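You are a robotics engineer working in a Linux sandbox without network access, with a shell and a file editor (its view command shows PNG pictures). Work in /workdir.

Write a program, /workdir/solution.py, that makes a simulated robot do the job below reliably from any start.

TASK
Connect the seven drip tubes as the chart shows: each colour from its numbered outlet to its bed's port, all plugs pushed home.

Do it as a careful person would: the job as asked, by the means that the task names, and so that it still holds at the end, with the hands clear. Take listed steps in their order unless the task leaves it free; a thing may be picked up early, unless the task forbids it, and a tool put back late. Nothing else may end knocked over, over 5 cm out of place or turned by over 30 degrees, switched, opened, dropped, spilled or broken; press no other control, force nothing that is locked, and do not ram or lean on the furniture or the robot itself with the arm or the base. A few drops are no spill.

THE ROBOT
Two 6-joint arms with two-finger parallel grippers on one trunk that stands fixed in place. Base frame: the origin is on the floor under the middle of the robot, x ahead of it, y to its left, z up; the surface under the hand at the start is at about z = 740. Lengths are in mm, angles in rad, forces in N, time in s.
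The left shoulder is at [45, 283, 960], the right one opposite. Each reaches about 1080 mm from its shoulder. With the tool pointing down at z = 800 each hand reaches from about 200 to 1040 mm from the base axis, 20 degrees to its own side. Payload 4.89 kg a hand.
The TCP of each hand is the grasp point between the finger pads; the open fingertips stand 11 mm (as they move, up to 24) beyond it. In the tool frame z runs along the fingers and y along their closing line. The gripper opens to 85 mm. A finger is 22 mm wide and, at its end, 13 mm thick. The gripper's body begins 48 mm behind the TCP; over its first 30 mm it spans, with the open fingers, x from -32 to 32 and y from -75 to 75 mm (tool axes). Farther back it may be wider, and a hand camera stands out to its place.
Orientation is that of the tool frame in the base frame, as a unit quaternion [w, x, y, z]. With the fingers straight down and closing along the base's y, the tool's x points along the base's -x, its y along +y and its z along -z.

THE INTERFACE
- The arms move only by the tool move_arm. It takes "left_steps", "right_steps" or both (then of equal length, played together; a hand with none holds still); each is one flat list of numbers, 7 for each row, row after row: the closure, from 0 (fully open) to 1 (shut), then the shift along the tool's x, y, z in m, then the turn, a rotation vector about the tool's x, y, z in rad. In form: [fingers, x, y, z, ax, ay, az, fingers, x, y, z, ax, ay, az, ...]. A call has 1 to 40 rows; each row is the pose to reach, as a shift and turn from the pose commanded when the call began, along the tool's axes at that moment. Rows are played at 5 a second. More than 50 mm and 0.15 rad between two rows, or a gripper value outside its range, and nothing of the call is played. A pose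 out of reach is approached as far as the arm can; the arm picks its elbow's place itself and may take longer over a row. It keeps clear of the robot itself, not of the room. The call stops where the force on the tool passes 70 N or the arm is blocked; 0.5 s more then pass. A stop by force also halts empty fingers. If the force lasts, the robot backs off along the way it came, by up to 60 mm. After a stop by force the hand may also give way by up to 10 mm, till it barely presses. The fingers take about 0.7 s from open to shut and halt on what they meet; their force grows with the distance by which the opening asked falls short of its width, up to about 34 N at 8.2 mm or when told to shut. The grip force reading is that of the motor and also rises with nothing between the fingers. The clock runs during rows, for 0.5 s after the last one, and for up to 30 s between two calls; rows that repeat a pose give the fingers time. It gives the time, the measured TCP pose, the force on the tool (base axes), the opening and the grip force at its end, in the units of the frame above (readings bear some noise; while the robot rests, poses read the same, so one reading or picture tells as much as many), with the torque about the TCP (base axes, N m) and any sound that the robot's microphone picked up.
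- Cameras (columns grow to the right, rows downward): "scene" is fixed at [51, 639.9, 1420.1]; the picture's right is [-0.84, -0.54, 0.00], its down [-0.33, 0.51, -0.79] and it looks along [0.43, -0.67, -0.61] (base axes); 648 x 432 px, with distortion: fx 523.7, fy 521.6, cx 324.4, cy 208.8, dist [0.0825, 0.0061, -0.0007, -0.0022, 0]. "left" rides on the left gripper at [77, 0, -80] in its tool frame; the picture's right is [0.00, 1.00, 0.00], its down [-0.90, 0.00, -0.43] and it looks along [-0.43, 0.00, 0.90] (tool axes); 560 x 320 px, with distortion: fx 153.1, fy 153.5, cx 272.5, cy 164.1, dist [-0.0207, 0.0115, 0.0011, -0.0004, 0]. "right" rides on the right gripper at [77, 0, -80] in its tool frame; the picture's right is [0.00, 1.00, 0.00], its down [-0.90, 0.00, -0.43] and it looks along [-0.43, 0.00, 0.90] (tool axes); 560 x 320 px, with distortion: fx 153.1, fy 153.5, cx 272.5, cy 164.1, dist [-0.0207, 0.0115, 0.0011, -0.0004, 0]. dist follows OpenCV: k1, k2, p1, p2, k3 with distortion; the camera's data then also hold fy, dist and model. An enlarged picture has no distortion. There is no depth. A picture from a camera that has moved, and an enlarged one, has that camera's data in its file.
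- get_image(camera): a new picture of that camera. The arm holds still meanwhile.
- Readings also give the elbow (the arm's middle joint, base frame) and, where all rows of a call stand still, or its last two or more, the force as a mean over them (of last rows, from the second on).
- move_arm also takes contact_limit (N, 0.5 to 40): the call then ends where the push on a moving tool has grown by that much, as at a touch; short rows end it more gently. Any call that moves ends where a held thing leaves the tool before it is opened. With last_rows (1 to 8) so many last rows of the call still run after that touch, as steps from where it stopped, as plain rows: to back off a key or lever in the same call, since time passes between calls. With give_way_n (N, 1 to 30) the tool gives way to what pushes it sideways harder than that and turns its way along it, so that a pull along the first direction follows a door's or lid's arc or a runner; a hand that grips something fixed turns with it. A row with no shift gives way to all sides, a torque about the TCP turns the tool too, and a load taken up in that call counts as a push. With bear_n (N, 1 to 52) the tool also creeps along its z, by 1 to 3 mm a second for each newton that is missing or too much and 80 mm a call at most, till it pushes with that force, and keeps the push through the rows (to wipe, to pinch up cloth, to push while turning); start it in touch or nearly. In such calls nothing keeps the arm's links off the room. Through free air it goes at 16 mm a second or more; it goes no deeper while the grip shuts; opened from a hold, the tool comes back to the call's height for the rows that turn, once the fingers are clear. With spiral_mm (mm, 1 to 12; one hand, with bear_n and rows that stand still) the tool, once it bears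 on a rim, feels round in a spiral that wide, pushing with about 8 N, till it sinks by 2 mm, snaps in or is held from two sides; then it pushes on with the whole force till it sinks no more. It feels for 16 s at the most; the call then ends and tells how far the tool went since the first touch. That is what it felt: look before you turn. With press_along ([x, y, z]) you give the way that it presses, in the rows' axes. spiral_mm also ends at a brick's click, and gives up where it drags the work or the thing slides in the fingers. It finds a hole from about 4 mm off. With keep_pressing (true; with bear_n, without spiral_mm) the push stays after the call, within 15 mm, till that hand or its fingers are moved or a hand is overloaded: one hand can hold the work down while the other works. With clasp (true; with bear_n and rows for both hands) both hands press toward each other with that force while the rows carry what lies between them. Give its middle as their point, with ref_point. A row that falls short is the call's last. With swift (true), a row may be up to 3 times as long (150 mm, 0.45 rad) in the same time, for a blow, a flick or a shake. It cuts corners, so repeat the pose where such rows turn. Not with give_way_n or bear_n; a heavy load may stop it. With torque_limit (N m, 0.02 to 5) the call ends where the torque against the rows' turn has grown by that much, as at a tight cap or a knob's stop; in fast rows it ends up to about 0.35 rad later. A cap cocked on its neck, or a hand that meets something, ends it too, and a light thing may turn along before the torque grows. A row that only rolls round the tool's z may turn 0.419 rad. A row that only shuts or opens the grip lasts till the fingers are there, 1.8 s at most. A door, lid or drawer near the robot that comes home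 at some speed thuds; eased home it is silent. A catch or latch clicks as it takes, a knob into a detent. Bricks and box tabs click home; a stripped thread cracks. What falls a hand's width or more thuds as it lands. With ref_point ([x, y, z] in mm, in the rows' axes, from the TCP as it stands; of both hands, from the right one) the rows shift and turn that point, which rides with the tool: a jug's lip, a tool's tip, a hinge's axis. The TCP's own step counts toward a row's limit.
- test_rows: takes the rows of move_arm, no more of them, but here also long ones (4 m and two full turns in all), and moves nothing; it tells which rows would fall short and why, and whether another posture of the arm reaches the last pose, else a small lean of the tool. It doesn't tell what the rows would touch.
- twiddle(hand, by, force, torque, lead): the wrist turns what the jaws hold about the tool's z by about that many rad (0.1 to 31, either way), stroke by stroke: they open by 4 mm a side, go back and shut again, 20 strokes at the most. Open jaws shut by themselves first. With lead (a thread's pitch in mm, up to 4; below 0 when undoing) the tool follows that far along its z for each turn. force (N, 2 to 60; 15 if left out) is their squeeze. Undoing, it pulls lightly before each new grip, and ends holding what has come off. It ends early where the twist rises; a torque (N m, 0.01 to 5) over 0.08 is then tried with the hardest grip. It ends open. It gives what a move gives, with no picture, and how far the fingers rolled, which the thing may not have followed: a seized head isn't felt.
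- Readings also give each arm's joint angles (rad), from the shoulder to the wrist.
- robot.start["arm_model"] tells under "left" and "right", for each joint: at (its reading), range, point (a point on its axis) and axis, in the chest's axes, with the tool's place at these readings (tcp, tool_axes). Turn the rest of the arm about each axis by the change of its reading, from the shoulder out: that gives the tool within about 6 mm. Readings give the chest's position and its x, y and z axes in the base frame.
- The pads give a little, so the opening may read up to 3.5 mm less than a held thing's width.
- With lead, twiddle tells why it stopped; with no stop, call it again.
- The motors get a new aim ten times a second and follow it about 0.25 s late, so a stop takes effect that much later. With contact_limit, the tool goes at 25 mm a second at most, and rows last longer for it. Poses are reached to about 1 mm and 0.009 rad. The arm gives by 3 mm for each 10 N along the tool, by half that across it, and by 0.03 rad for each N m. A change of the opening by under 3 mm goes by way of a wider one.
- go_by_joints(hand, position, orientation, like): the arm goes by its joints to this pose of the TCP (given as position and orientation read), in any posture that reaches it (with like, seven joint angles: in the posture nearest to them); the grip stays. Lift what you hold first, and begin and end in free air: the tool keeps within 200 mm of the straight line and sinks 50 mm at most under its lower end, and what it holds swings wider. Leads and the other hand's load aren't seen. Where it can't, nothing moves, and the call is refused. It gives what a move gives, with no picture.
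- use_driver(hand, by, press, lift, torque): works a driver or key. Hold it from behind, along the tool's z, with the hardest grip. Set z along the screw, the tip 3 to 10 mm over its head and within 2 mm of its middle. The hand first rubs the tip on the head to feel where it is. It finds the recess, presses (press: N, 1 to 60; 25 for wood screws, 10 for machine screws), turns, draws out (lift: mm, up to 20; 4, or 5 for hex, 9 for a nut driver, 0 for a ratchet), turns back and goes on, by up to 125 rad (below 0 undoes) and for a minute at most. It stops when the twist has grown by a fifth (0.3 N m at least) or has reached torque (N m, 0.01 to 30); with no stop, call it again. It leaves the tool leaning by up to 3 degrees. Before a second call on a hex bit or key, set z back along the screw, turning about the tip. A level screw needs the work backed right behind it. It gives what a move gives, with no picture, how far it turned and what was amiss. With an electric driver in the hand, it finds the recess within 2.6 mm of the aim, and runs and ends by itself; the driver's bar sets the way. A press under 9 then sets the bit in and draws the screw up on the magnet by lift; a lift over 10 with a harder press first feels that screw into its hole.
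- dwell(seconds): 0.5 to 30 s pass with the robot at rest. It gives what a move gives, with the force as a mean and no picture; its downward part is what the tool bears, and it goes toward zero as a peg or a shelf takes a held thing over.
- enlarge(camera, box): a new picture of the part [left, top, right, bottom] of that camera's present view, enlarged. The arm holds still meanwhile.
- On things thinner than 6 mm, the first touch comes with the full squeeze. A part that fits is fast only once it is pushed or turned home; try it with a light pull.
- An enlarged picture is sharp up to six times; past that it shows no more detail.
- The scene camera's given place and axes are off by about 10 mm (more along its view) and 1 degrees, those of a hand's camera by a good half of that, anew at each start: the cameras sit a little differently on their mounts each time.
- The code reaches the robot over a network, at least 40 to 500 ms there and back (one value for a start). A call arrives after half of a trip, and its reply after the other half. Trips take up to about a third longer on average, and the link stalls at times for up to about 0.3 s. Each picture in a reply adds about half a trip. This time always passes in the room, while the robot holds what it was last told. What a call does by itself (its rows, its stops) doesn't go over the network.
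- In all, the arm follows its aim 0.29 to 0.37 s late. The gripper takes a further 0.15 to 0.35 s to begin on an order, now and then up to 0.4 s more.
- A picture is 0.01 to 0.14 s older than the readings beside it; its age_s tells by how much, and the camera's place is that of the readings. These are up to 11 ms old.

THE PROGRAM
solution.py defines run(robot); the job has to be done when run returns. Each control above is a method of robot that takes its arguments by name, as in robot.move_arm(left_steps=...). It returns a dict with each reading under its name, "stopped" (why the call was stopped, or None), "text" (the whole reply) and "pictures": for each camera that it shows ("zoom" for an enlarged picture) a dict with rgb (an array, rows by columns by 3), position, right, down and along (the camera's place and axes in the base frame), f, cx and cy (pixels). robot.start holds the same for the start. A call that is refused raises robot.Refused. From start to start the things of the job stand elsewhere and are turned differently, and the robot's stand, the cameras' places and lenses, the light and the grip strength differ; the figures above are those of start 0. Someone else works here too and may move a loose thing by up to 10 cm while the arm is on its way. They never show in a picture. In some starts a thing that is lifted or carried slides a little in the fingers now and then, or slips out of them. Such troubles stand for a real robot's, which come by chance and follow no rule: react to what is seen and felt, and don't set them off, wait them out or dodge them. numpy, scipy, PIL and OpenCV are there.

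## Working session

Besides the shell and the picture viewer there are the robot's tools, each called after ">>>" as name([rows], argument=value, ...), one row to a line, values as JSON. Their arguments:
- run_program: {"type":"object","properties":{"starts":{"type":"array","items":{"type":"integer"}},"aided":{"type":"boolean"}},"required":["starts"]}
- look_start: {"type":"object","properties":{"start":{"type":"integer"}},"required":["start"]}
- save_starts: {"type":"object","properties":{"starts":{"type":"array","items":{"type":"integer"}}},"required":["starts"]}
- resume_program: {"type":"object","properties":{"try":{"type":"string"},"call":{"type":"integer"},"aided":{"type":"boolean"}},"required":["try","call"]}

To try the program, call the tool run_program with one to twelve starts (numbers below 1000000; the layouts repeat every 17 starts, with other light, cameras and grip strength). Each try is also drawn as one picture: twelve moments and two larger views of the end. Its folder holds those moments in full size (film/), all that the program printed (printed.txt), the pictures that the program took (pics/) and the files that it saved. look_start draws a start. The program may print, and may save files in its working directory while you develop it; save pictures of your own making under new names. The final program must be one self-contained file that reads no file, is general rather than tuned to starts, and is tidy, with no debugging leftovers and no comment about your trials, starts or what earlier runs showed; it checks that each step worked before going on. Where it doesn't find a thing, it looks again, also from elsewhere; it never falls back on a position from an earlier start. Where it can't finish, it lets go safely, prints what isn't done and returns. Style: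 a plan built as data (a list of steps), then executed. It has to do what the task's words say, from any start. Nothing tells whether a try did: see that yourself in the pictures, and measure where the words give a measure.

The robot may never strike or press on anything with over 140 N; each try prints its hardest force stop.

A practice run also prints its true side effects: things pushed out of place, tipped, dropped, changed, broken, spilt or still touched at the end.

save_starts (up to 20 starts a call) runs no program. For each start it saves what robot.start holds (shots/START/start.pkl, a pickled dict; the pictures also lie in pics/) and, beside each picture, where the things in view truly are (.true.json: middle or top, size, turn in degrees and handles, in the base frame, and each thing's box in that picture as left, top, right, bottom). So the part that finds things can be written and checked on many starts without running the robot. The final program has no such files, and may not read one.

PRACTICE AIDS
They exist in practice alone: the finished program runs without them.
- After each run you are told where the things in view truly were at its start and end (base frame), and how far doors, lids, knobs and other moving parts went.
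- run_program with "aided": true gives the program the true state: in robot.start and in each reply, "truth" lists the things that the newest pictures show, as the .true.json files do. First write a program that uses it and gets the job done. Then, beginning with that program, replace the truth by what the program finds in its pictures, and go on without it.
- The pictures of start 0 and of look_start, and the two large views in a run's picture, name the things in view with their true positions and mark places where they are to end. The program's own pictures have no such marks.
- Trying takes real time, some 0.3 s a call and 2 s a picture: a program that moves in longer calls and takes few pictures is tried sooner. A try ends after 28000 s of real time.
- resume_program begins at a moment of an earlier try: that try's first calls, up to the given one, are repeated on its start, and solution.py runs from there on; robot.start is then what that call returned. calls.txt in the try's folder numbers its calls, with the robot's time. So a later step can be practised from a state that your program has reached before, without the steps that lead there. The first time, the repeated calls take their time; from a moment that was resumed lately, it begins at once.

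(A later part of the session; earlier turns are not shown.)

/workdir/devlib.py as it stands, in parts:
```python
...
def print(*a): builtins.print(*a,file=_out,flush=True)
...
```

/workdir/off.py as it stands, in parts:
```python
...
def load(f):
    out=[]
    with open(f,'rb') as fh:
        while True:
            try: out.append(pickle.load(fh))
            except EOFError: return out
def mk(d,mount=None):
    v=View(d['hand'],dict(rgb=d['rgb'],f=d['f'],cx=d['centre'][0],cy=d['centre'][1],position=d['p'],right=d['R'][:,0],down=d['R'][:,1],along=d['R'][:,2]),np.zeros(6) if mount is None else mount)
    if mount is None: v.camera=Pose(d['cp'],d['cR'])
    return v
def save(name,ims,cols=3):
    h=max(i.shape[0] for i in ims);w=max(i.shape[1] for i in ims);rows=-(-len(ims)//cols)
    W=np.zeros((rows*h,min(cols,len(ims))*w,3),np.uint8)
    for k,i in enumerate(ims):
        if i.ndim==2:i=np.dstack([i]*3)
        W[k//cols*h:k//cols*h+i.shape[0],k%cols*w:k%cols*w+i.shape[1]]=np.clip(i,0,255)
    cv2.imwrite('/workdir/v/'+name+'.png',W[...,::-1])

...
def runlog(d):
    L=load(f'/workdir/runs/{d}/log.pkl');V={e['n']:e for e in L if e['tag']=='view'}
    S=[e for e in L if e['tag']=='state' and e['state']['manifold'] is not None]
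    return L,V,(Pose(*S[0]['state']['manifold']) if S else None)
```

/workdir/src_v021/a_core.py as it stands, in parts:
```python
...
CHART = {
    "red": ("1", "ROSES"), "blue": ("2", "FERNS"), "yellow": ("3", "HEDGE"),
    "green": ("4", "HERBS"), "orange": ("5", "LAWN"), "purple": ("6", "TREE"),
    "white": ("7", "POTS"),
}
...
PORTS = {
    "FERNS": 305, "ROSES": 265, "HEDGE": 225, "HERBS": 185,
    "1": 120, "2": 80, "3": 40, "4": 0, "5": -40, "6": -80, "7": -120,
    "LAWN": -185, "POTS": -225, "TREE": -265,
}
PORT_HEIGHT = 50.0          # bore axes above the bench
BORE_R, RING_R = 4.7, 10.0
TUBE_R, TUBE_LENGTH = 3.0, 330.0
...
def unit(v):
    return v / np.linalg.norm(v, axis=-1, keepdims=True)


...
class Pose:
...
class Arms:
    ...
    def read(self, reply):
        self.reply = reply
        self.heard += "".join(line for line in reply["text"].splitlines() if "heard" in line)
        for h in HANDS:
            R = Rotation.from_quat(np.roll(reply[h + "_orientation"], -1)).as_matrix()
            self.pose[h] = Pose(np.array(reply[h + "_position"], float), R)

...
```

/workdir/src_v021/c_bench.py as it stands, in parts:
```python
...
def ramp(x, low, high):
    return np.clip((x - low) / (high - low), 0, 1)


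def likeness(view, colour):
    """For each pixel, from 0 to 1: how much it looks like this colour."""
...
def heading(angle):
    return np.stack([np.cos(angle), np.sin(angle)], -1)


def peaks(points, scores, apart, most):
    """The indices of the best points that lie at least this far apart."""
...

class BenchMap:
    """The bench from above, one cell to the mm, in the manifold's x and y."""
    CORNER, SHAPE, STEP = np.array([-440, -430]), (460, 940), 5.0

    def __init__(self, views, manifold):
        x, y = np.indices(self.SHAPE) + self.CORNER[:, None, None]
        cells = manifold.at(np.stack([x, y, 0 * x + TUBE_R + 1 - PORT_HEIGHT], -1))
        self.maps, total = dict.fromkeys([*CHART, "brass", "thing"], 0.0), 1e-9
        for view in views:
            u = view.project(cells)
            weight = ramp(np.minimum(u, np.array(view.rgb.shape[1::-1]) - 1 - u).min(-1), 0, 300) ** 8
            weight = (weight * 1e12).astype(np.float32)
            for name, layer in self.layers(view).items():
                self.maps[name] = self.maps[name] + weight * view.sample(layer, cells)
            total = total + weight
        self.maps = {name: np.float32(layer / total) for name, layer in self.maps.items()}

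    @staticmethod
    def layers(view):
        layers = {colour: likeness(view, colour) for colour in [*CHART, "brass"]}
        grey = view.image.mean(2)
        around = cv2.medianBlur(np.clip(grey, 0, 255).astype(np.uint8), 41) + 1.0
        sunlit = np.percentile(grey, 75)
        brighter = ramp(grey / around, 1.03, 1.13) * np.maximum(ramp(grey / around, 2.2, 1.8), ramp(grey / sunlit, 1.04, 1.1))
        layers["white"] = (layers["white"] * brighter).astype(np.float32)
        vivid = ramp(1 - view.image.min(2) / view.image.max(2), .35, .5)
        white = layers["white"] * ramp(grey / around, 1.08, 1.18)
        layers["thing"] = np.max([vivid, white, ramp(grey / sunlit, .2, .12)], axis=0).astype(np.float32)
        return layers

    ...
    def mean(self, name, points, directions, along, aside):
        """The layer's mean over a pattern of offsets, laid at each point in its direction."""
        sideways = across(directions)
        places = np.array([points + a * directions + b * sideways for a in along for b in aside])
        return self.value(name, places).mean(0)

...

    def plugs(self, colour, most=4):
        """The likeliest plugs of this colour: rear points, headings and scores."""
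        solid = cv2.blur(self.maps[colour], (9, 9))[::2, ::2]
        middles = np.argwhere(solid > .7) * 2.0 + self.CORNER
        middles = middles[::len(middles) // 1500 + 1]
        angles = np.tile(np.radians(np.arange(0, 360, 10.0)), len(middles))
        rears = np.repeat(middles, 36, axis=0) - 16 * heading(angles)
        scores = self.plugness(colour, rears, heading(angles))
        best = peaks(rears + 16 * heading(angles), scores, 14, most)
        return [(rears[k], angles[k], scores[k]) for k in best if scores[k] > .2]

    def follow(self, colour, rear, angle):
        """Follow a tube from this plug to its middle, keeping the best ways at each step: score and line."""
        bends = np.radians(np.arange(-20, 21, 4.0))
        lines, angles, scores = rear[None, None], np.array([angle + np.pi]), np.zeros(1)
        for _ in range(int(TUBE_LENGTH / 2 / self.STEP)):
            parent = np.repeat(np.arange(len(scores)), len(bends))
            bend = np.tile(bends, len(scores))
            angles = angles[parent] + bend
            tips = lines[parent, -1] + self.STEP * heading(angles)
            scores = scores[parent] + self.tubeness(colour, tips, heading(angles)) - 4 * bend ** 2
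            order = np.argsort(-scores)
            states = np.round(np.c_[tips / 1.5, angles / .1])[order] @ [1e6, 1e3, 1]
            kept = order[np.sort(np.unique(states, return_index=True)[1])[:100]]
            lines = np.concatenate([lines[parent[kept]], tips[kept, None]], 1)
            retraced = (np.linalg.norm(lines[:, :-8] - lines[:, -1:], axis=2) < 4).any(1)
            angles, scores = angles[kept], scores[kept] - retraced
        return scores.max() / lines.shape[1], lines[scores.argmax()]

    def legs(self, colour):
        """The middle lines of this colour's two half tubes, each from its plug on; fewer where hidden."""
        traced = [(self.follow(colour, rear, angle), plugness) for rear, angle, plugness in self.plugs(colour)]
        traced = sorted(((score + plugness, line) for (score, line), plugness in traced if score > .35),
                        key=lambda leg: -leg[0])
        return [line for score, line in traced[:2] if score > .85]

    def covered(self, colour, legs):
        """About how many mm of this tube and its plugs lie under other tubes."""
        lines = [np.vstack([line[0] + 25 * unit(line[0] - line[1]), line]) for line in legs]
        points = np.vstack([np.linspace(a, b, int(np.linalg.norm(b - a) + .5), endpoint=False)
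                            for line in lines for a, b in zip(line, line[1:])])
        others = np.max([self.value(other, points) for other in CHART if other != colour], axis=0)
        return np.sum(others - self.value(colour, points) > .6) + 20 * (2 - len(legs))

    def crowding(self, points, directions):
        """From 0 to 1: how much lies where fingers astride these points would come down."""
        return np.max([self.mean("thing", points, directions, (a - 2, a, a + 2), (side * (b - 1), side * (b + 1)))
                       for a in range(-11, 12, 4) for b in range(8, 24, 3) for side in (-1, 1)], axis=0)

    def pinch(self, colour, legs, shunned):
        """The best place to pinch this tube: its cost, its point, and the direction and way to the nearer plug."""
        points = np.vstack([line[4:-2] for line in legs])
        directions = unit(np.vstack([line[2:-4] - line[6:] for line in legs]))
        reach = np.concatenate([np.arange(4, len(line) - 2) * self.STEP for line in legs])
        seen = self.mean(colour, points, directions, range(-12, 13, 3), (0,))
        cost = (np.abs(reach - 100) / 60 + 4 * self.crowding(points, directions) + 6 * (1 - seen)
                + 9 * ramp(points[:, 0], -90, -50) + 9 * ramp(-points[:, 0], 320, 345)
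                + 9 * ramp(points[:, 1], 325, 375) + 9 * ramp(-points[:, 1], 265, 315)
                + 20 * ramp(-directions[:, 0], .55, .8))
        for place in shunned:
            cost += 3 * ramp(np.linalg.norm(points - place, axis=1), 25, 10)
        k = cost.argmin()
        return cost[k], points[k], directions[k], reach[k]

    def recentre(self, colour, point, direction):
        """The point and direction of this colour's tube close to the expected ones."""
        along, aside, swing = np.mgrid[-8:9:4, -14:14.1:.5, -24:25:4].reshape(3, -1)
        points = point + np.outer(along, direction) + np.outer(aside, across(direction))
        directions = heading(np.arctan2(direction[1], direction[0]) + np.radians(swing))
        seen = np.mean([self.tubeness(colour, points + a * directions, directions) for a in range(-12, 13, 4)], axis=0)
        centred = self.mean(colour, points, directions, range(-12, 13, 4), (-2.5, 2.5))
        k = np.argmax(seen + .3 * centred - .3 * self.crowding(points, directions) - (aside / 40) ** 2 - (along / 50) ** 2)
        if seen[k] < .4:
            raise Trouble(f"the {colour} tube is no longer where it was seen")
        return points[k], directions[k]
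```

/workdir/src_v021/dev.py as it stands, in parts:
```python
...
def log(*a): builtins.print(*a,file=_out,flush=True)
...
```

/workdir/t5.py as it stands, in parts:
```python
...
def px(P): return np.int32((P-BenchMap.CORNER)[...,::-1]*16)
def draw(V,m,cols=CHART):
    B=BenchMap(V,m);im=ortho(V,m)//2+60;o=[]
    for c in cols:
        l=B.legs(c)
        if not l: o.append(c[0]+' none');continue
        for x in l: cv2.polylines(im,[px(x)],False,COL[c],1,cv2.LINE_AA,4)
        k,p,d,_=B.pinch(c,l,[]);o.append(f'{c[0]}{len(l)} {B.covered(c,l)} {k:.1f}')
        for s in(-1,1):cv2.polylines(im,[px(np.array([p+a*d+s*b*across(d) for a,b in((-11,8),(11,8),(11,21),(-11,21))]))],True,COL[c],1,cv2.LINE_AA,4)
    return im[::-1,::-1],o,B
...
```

```bash
cd /workdir && python - <<'E'
p='src/c_bench.py';s=open(p).read()
s=s.replace('''    CORNER, SHAPE, STEP = np.array([-440, -430]), (460, 940), 5.0
''','''    CORNER, SHAPE, STEP = np.array([-380, -400]), (400, 860), 5.0
''')
s=s.replace('''        self.maps = {name: np.float32(layer / total) for name, layer in self.maps.items()}
''','''        self.maps = {name: np.float32(layer / total) for name, layer in self.maps.items()}
        self.maps["white"][(x < -BENCH_DEPTH) | (x > -15)] = 0          # the paving and the labels are white too
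        self.manifold = manifold
''')
a=s.index('    def plugs(self');b=s.index('    def follow(self')
s=s[:a]+'''    def starts(self, colour, measure, width):
        """The likeliest places, at least this wide, to follow a tube from: points, headings and scores."""
        solid = cv2.blur(self.maps[colour], (width, width))[::2, ::2]
        middles = np.argwhere(solid > .7) * 2.0 + self.CORNER
        middles = middles[::len(middles) // 1500 + 1]
        angles = np.tile(np.radians(np.arange(0, 360, 10.0)), len(middles))
        rears = np.repeat(middles, 36, axis=0) - 16 * heading(angles)
        scores = measure(colour, rears, heading(angles))
        best = peaks(rears + 16 * heading(angles), scores, 14, 5)
        return [(rears[k], angles[k], scores[k]) for k in best if scores[k] > .2]

'''+s[b:]
s=s.replace("Follow a tube from this plug to its middle, keeping","Follow a tube for half its length, keeping")
a=s.index('    def legs(self');b=s.index('    def covered(self')
s=s[:a]+'''    def legs(self, colour):
        """The middle lines of this colour's two half tubes, each from its plug on; with both plugs hidden, any stretch."""
        for measure, width, least, most in ((self.plugness, 9, .85, 2), (self.tubeness, 3, 1.4, 1)):
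            traced = [(*self.follow(colour, rear, angle), start) for rear, angle, start in self.starts(colour, measure, width)]
            traced.sort(key=lambda leg: -leg[0] - leg[2])
            lines = [line for score, line, start in traced if score > .35 and score + start > least]
            if lines:
                return lines[:most]
        return []

'''+s[b:]
a=s.index('    def pinch(self');b=s.index('    def recentre(self')
s=s[:a]+'''    def pinches(self, colour, legs, shunned):
        """The places to pinch this tube: their points, their directions toward the nearer plug, and their costs."""
        points = np.vstack([line[4:-2] for line in legs])
        directions = unit(np.vstack([line[2:-4] - line[6:] for line in legs]))
        reach = np.concatenate([np.arange(4, len(line) - 2) * self.STEP for line in legs])
        seen = self.mean(colour, points, directions, range(-12, 13, 3), (0,))
        x, y = points.T
        costs = (np.abs(reach - 100) / 60 + 4 * self.crowding(points, directions) + 6 * (1 - seen)
                 + 20 * ramp(x, -90, -45) + 20 * ramp(-x, BENCH_DEPTH - 20, BENCH_DEPTH + 10)
                 + 20 * ramp(y, 325, 395) + 20 * ramp(-y, 265, 335)             # other things stand on either side
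                 + 4 * ramp(self.manifold.p[0] + x, 290, 240) + 20 * ramp(-directions[:, 0], .55, .8))
        for place in shunned:
            costs += 3 * ramp(np.linalg.norm(points - place, axis=1), 25, 10)
        return points, directions, costs

'''+s[b:]
s=s.replace('''class BenchMap:''','''def fenced(points, colours):
    """From 0 to 1: how far these points lie under or inside the loops of these tubes, once they are connected."""
    inside = np.zeros(len(points))
    for colour in colours:
        a, b = (PORTS[port] for port in CHART[colour])
        radius = np.hypot(points[:, 0] / 185, (points[:, 1] - (a + b) / 2) / (abs(a - b) / 2 + 45))
        inside = np.maximum(inside, ramp(radius, 1.05, .85))
    return inside


class BenchMap:''')
open(p,'w').write(s)
p='src/a_core.py';s=open(p).read()
s=s.replace('''BORE_R, RING_R''','''BENCH_DEPTH = 340.0         # from the ports to the bench's near edge
BORE_R, RING_R''',1)
open(p,'w').write(s)
p='t5.py';s=open(p).read()
s=s.replace("k,p,d,_=B.pinch(c,l,[]);","P,D,K=B.pinches(c,l,[]);K=K+9*fenced(P,done);p,d,k=P[K.argmin()],D[K.argmin()],K.min();").replace("def draw(V,m,cols=CHART):","def draw(V,m,cols=CHART,done=()):")
open(p,'w').write(s)
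E
cat > t14.py <<'E'
from t5 import *
ims=[]
for a in sys.argv[1:]:
    d,n=a.split(':');L,V,m=runlog(d);n=int(n)
    S=[e for e in L if e['tag']=='state' and e['call']<=V[n]['call']][-1]['state']['seated']
    done=[c for c in CHART if set(CHART[c])<=S]
    im,o,B=draw([mk(V[k]['v']) for k in range(n-3,n+1)],m,[c for c in CHART if c not in done],done);print(a,o);ims.append(im)
save('a',ims,2)
E
python t14.py 021_start3:118 021_start3:142 021_start3:181 021_start3:195 021_start3:200 021_start3:205 021_start3:228 021_start3:242
```

```text
021_start3:118 ['r2 31 5.0', 'o2 4 4.6', 'w1 37 28.4']
021_start3:142 ['r2 36 5.4', 'w2 37 9.2']
021_start3:181 ['w2 0 2.1']
021_start3:195 ['w2 0 4.9']
021_start3:200 ['w2 30 4.5']
021_start3:205 ['w2 0 4.3']
021_start3:228 ['w2 0 0.2']
021_start3:242 ['w2 30 2.3']
```

View /workdir/v/a.png

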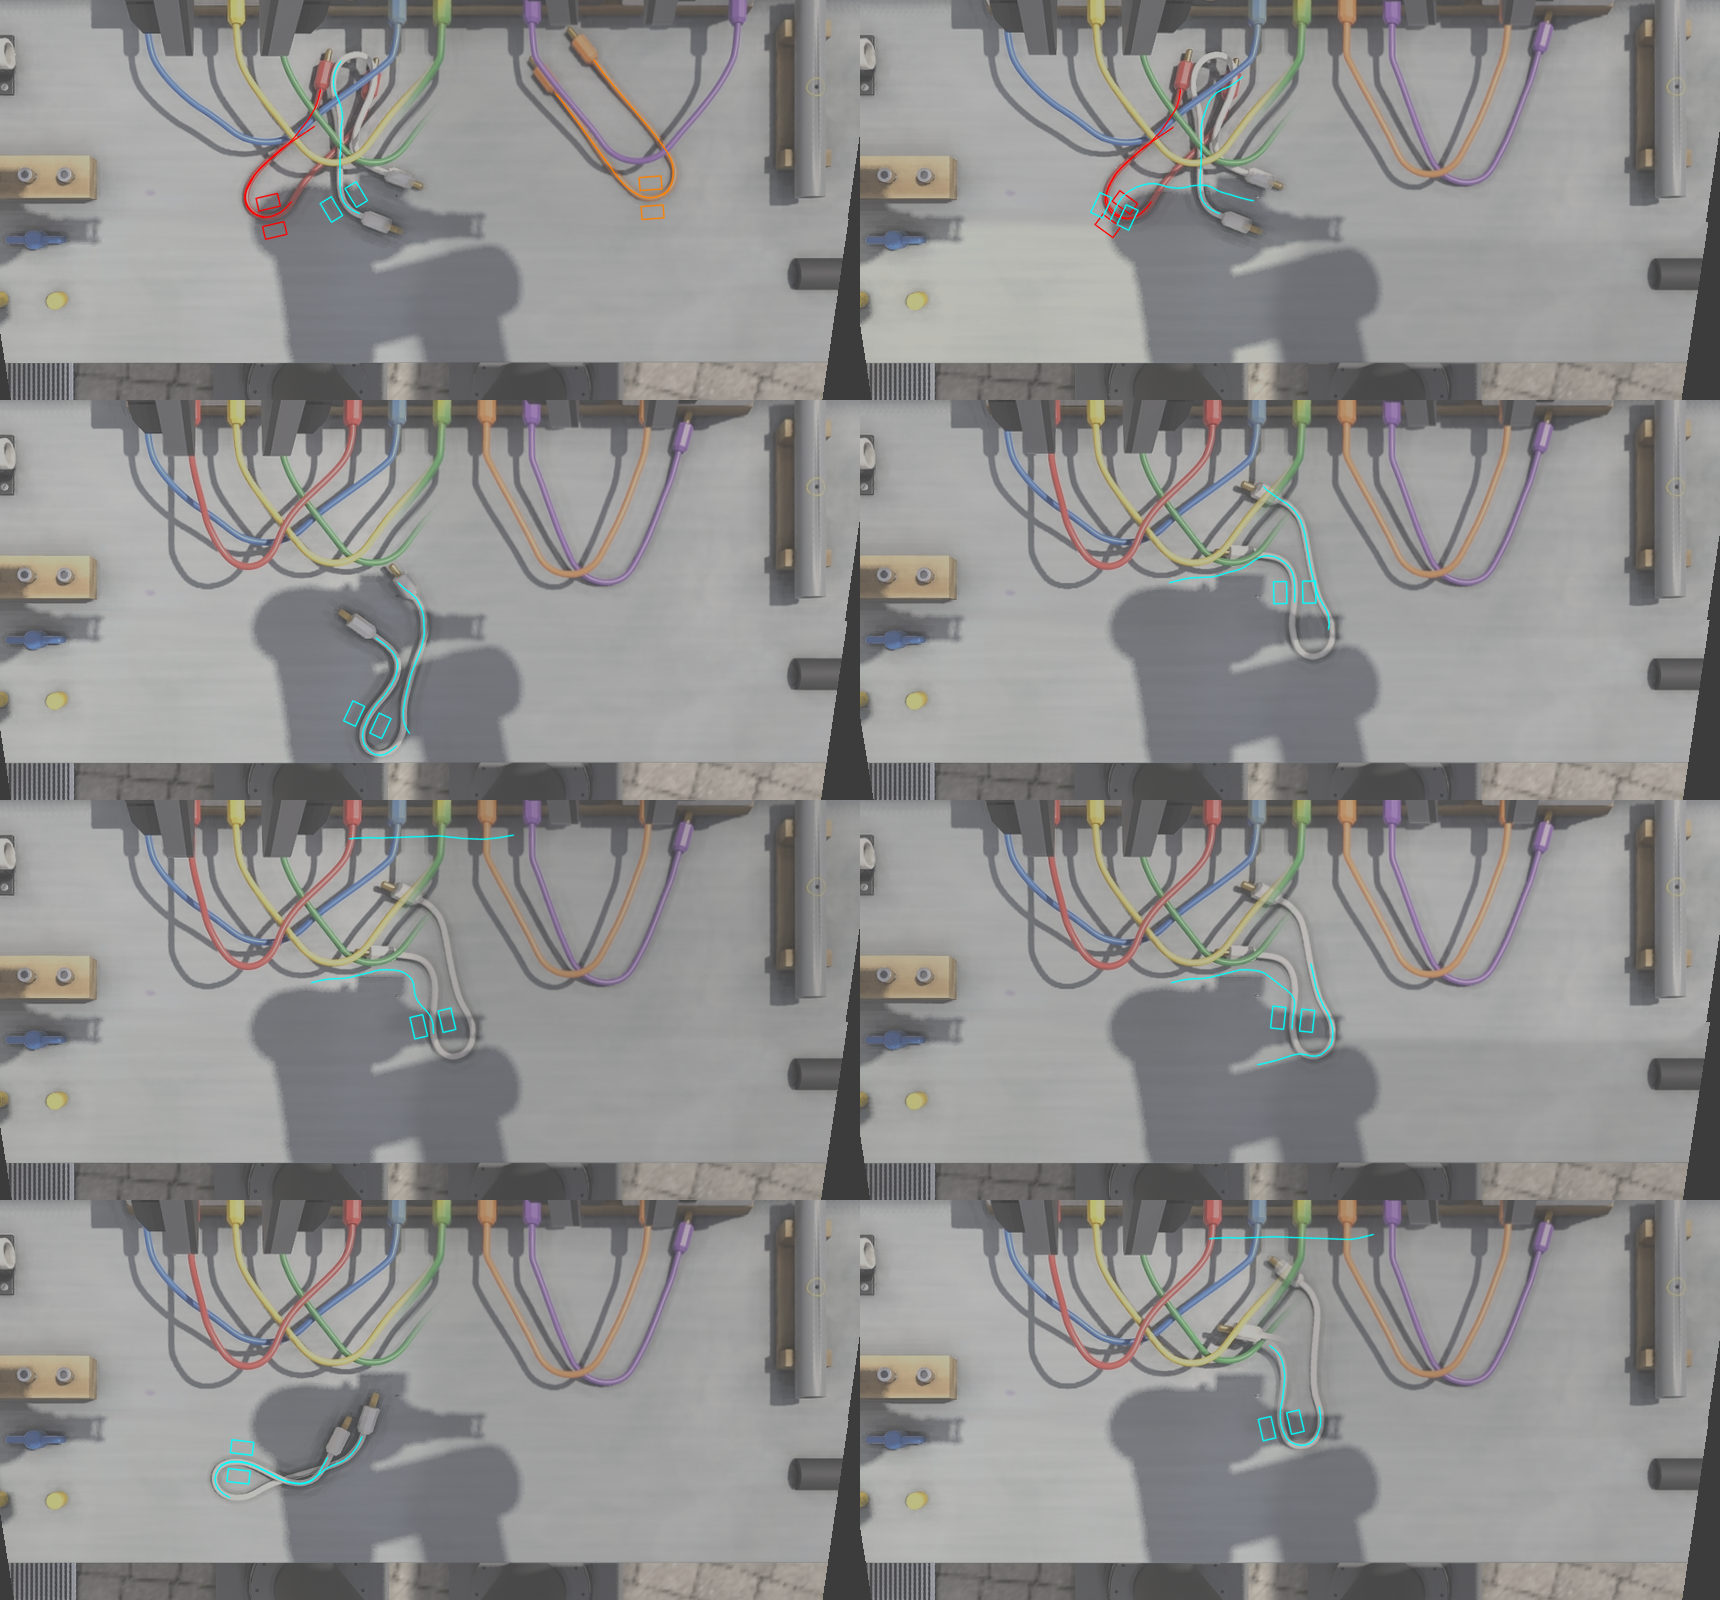

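```bash
cd /workdir && cat > t16.py <<'E'
from off import *
def new(view):
    grey=view.image.mean(2)
    around=cv2.medianBlur(np.clip(grey,0,255).astype(np.uint8),41)+1.0
    lit=cv2.dilate(cv2.medianBlur(np.clip(grey,0,255).astype(np.uint8),61),np.ones((61,61)))+1.0
    return likeness(view,'white')*ramp(grey/around,1.03,1.13)*np.maximum(ramp(grey/lit,.85,.75),ramp(grey/lit,1.02,1.08))
ims=[]
for a in sys.argv[1:]:
    d,n=a.split(':');L,V,m=runlog(d);v=mk(V[int(n)]['v'])
    ims+=[v.rgb,BenchMap.layers(v)['white']*255,new(v)*255]
save('a',ims,3)
E
python t16.py 021_start3:199 021_start3:202 021_start3:206 021_start3:21 021_start2:46 021_start2:48 021_start5:98 021_start5:99
```

```text
(no output)
```

View /workdir/v/a.png

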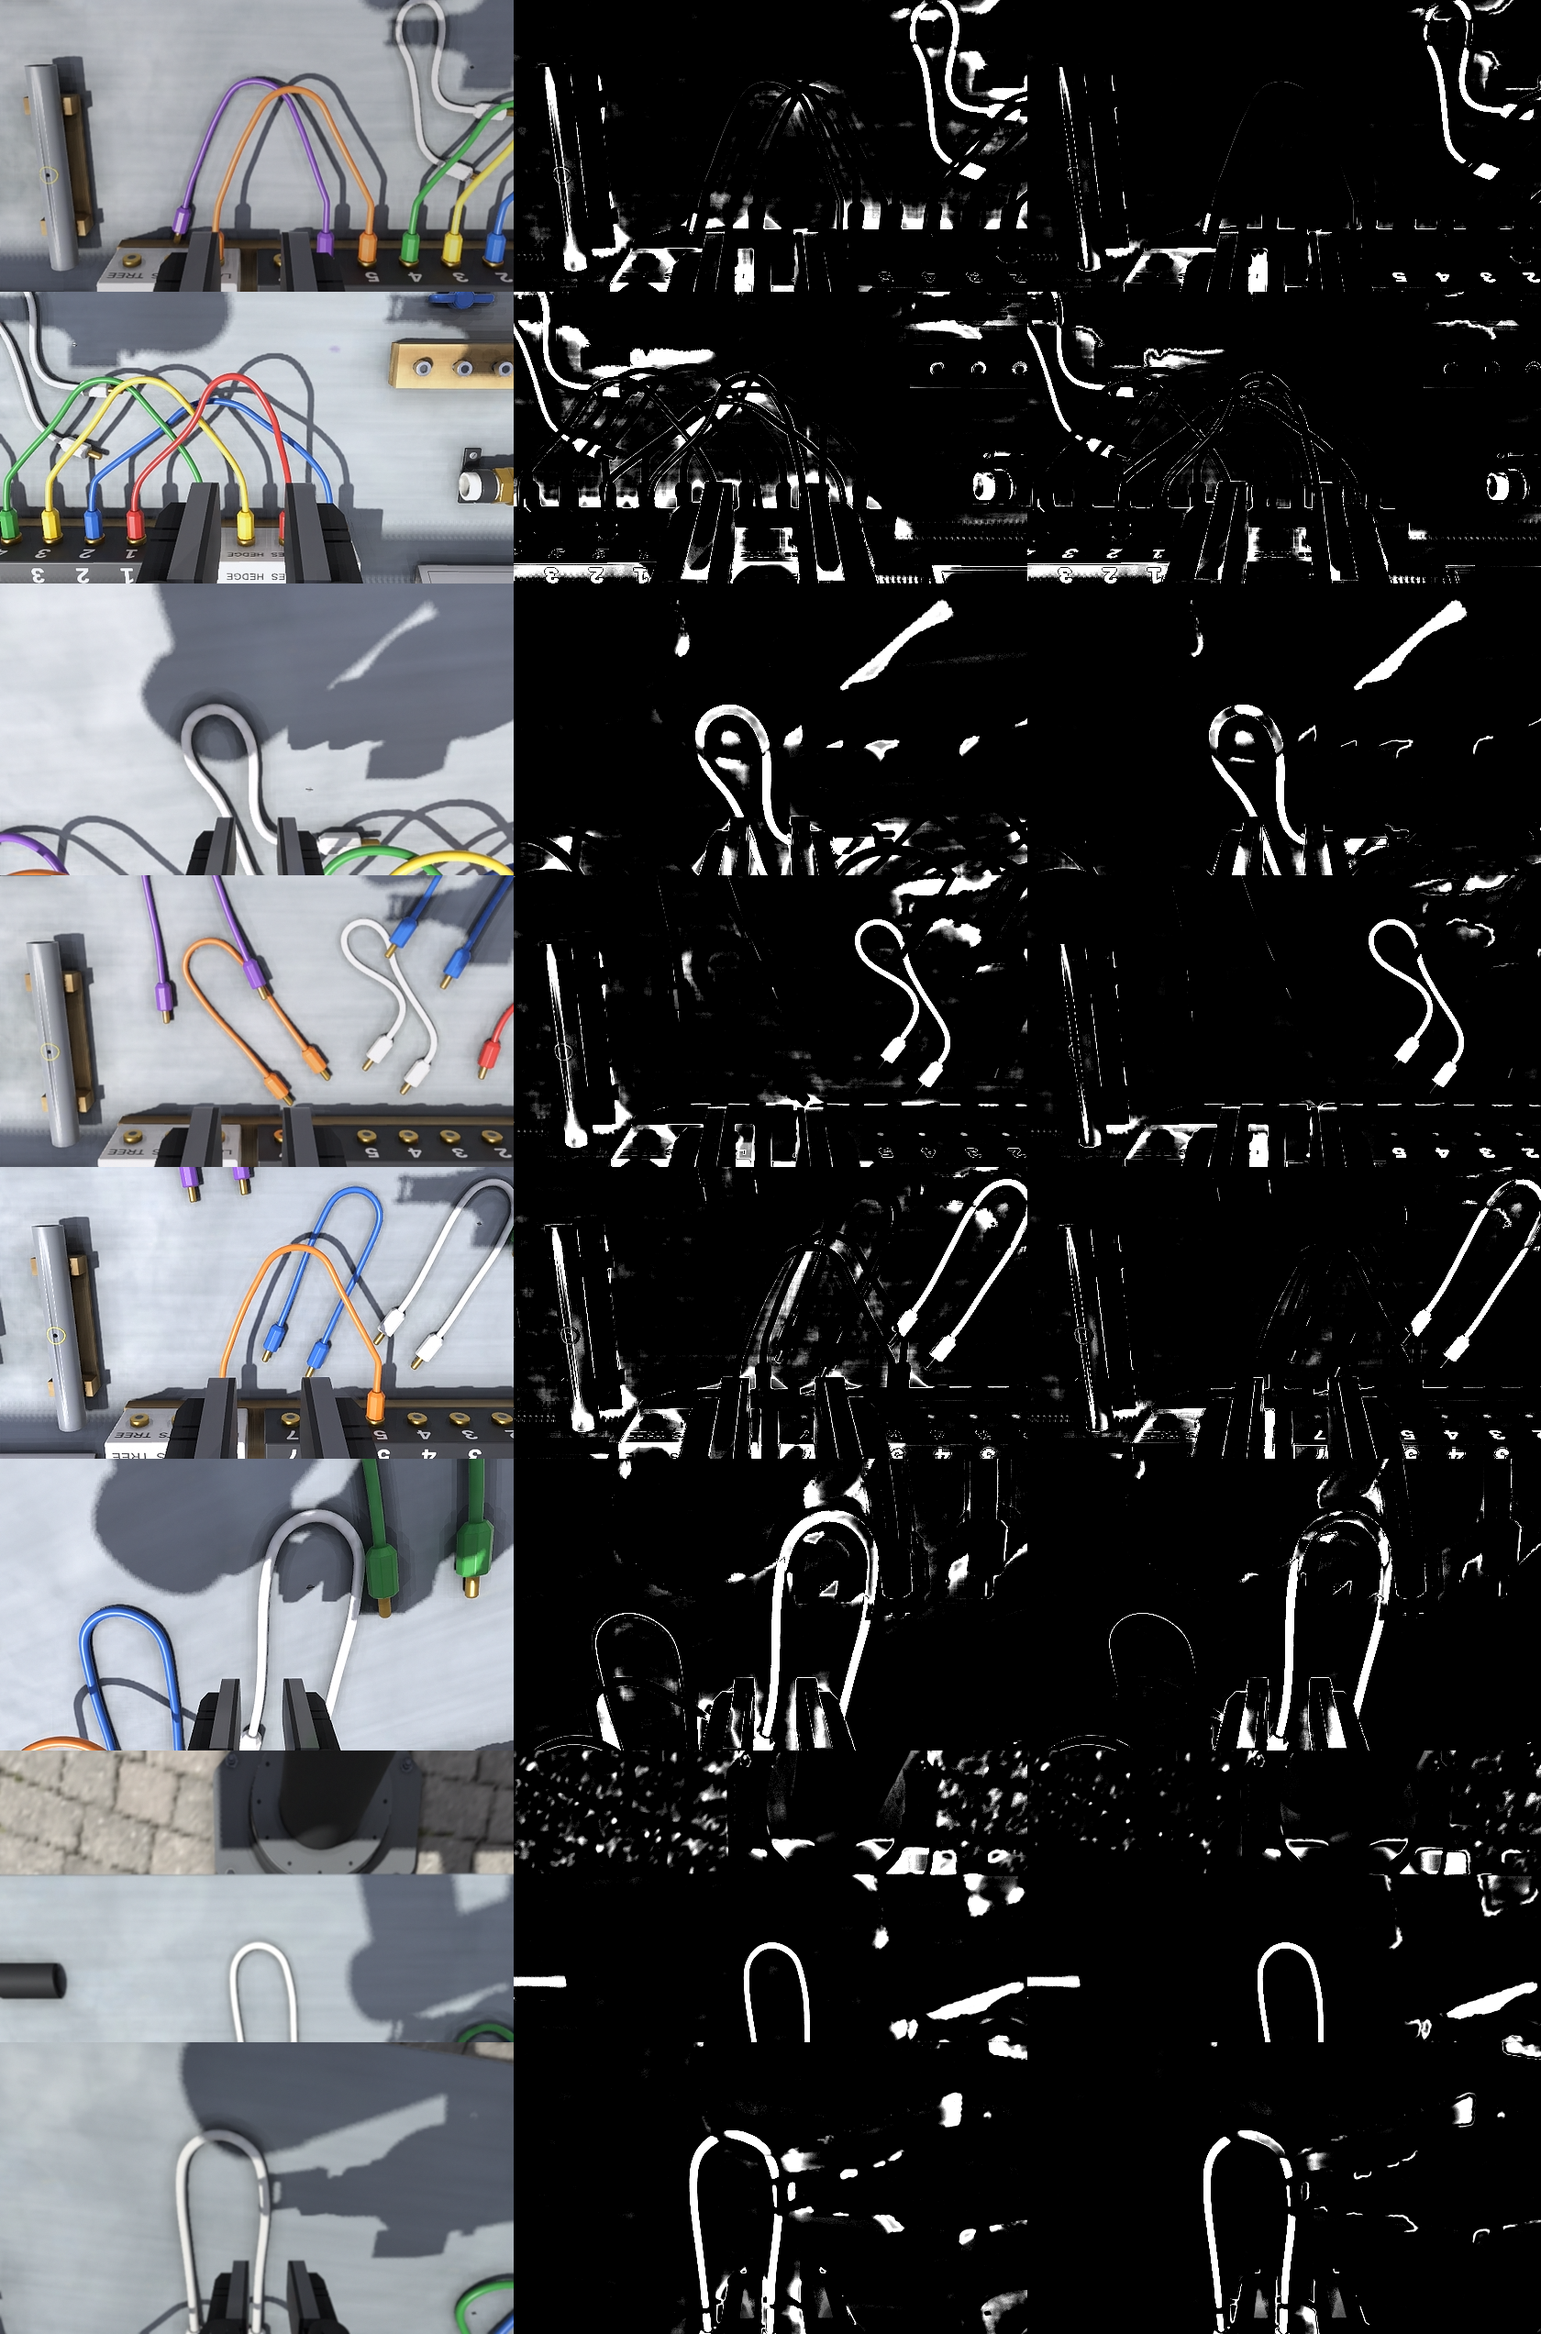

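```bash
cd /workdir && python - <<'E'
p='src/c_bench.py';s=open(p).read()
a=s.index('        grey = view.image.mean(2)');b=s.index('        vivid =')
s=s[:a]+'''        grey = view.image.mean(2)
        around = cv2.medianBlur(np.clip(grey, 0, 255).astype(np.uint8), 41) + 1.0
        sunlit = np.percentile(grey, 75)
        lit = np.maximum(cv2.dilate(cv2.medianBlur(np.clip(grey, 0, 255).astype(np.uint8), 61), np.ones((61, 61))), .97 * sunlit)
        unlike_bench = np.maximum(ramp(grey / lit, .86, .76), ramp(grey / lit, 1.01, 1.07))
        layers["white"] = (layers["white"] * ramp(grey / around, 1.03, 1.13) * unlike_bench).astype(np.float32)
'''+s[b:]
open(p,'w').write(s)
E
cat > t16.py <<'E'
from t5 import *
ims=[]
def add(V,m,name):
    im,o,B=draw(V,m,['white']);print(name,o)
    im=im.copy();w=B.maps['white'][::-1,::-1]
    ims.append(cv2.resize(np.vstack([im[:360],np.dstack([w*255]*3)[:360].astype(np.uint8)]),None,fx=.5,fy=.5,interpolation=cv2.INTER_AREA))
for d in sorted(glob.glob('runs/01[56]_start*')):
    L=load(f'{d}/log.pkl');m=[Pose(e['p'],e['R']) for e in L if e['tag']=='manifold']
    if m: add([mk(e['v']) for e in L if e['tag']=='survey'][:4],m[0],d)
L,V,m=runlog('021_start3')
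for n in (142,195,200,205,242): add([mk(V[k]['v']) for k in range(n-3,n+1)],m,n)
save('a',ims,4)
E
python t16.py | tr '\n' ' '
```

```text
runs/015_start0 ['w2 0 2.1'] runs/015_start16 ['w2 0 0.0'] runs/015_start3 ['w2 0 1.1'] runs/015_start5 ['w2 10 0.0'] runs/016_start1 ['w2 5 1.9'] runs/016_start10 ['w2 0 2.1'] runs/016_start11 ['w2 0 1.0'] runs/016_start12 ['w2 0 1.3'] runs/016_start13 ['w2 0 0.0'] runs/016_start14 ['w2 0 0.2'] runs/016_start2 ['w2 0 0.9'] runs/016_start4 ['w2 0 2.1'] runs/016_start6 ['w2 11 0.0'] runs/016_start7 ['w2 6 0.0'] runs/016_start8 ['w2 0 1.0'] runs/016_start9 ['w2 5 2.7'] 142 ['w1 34 4.5'] 195 ['w1 28 1.7'] 200 ['w1 29 2.1'] 205 ['w2 8 1.7'] 242 ['w2 10 0.0'] 
```

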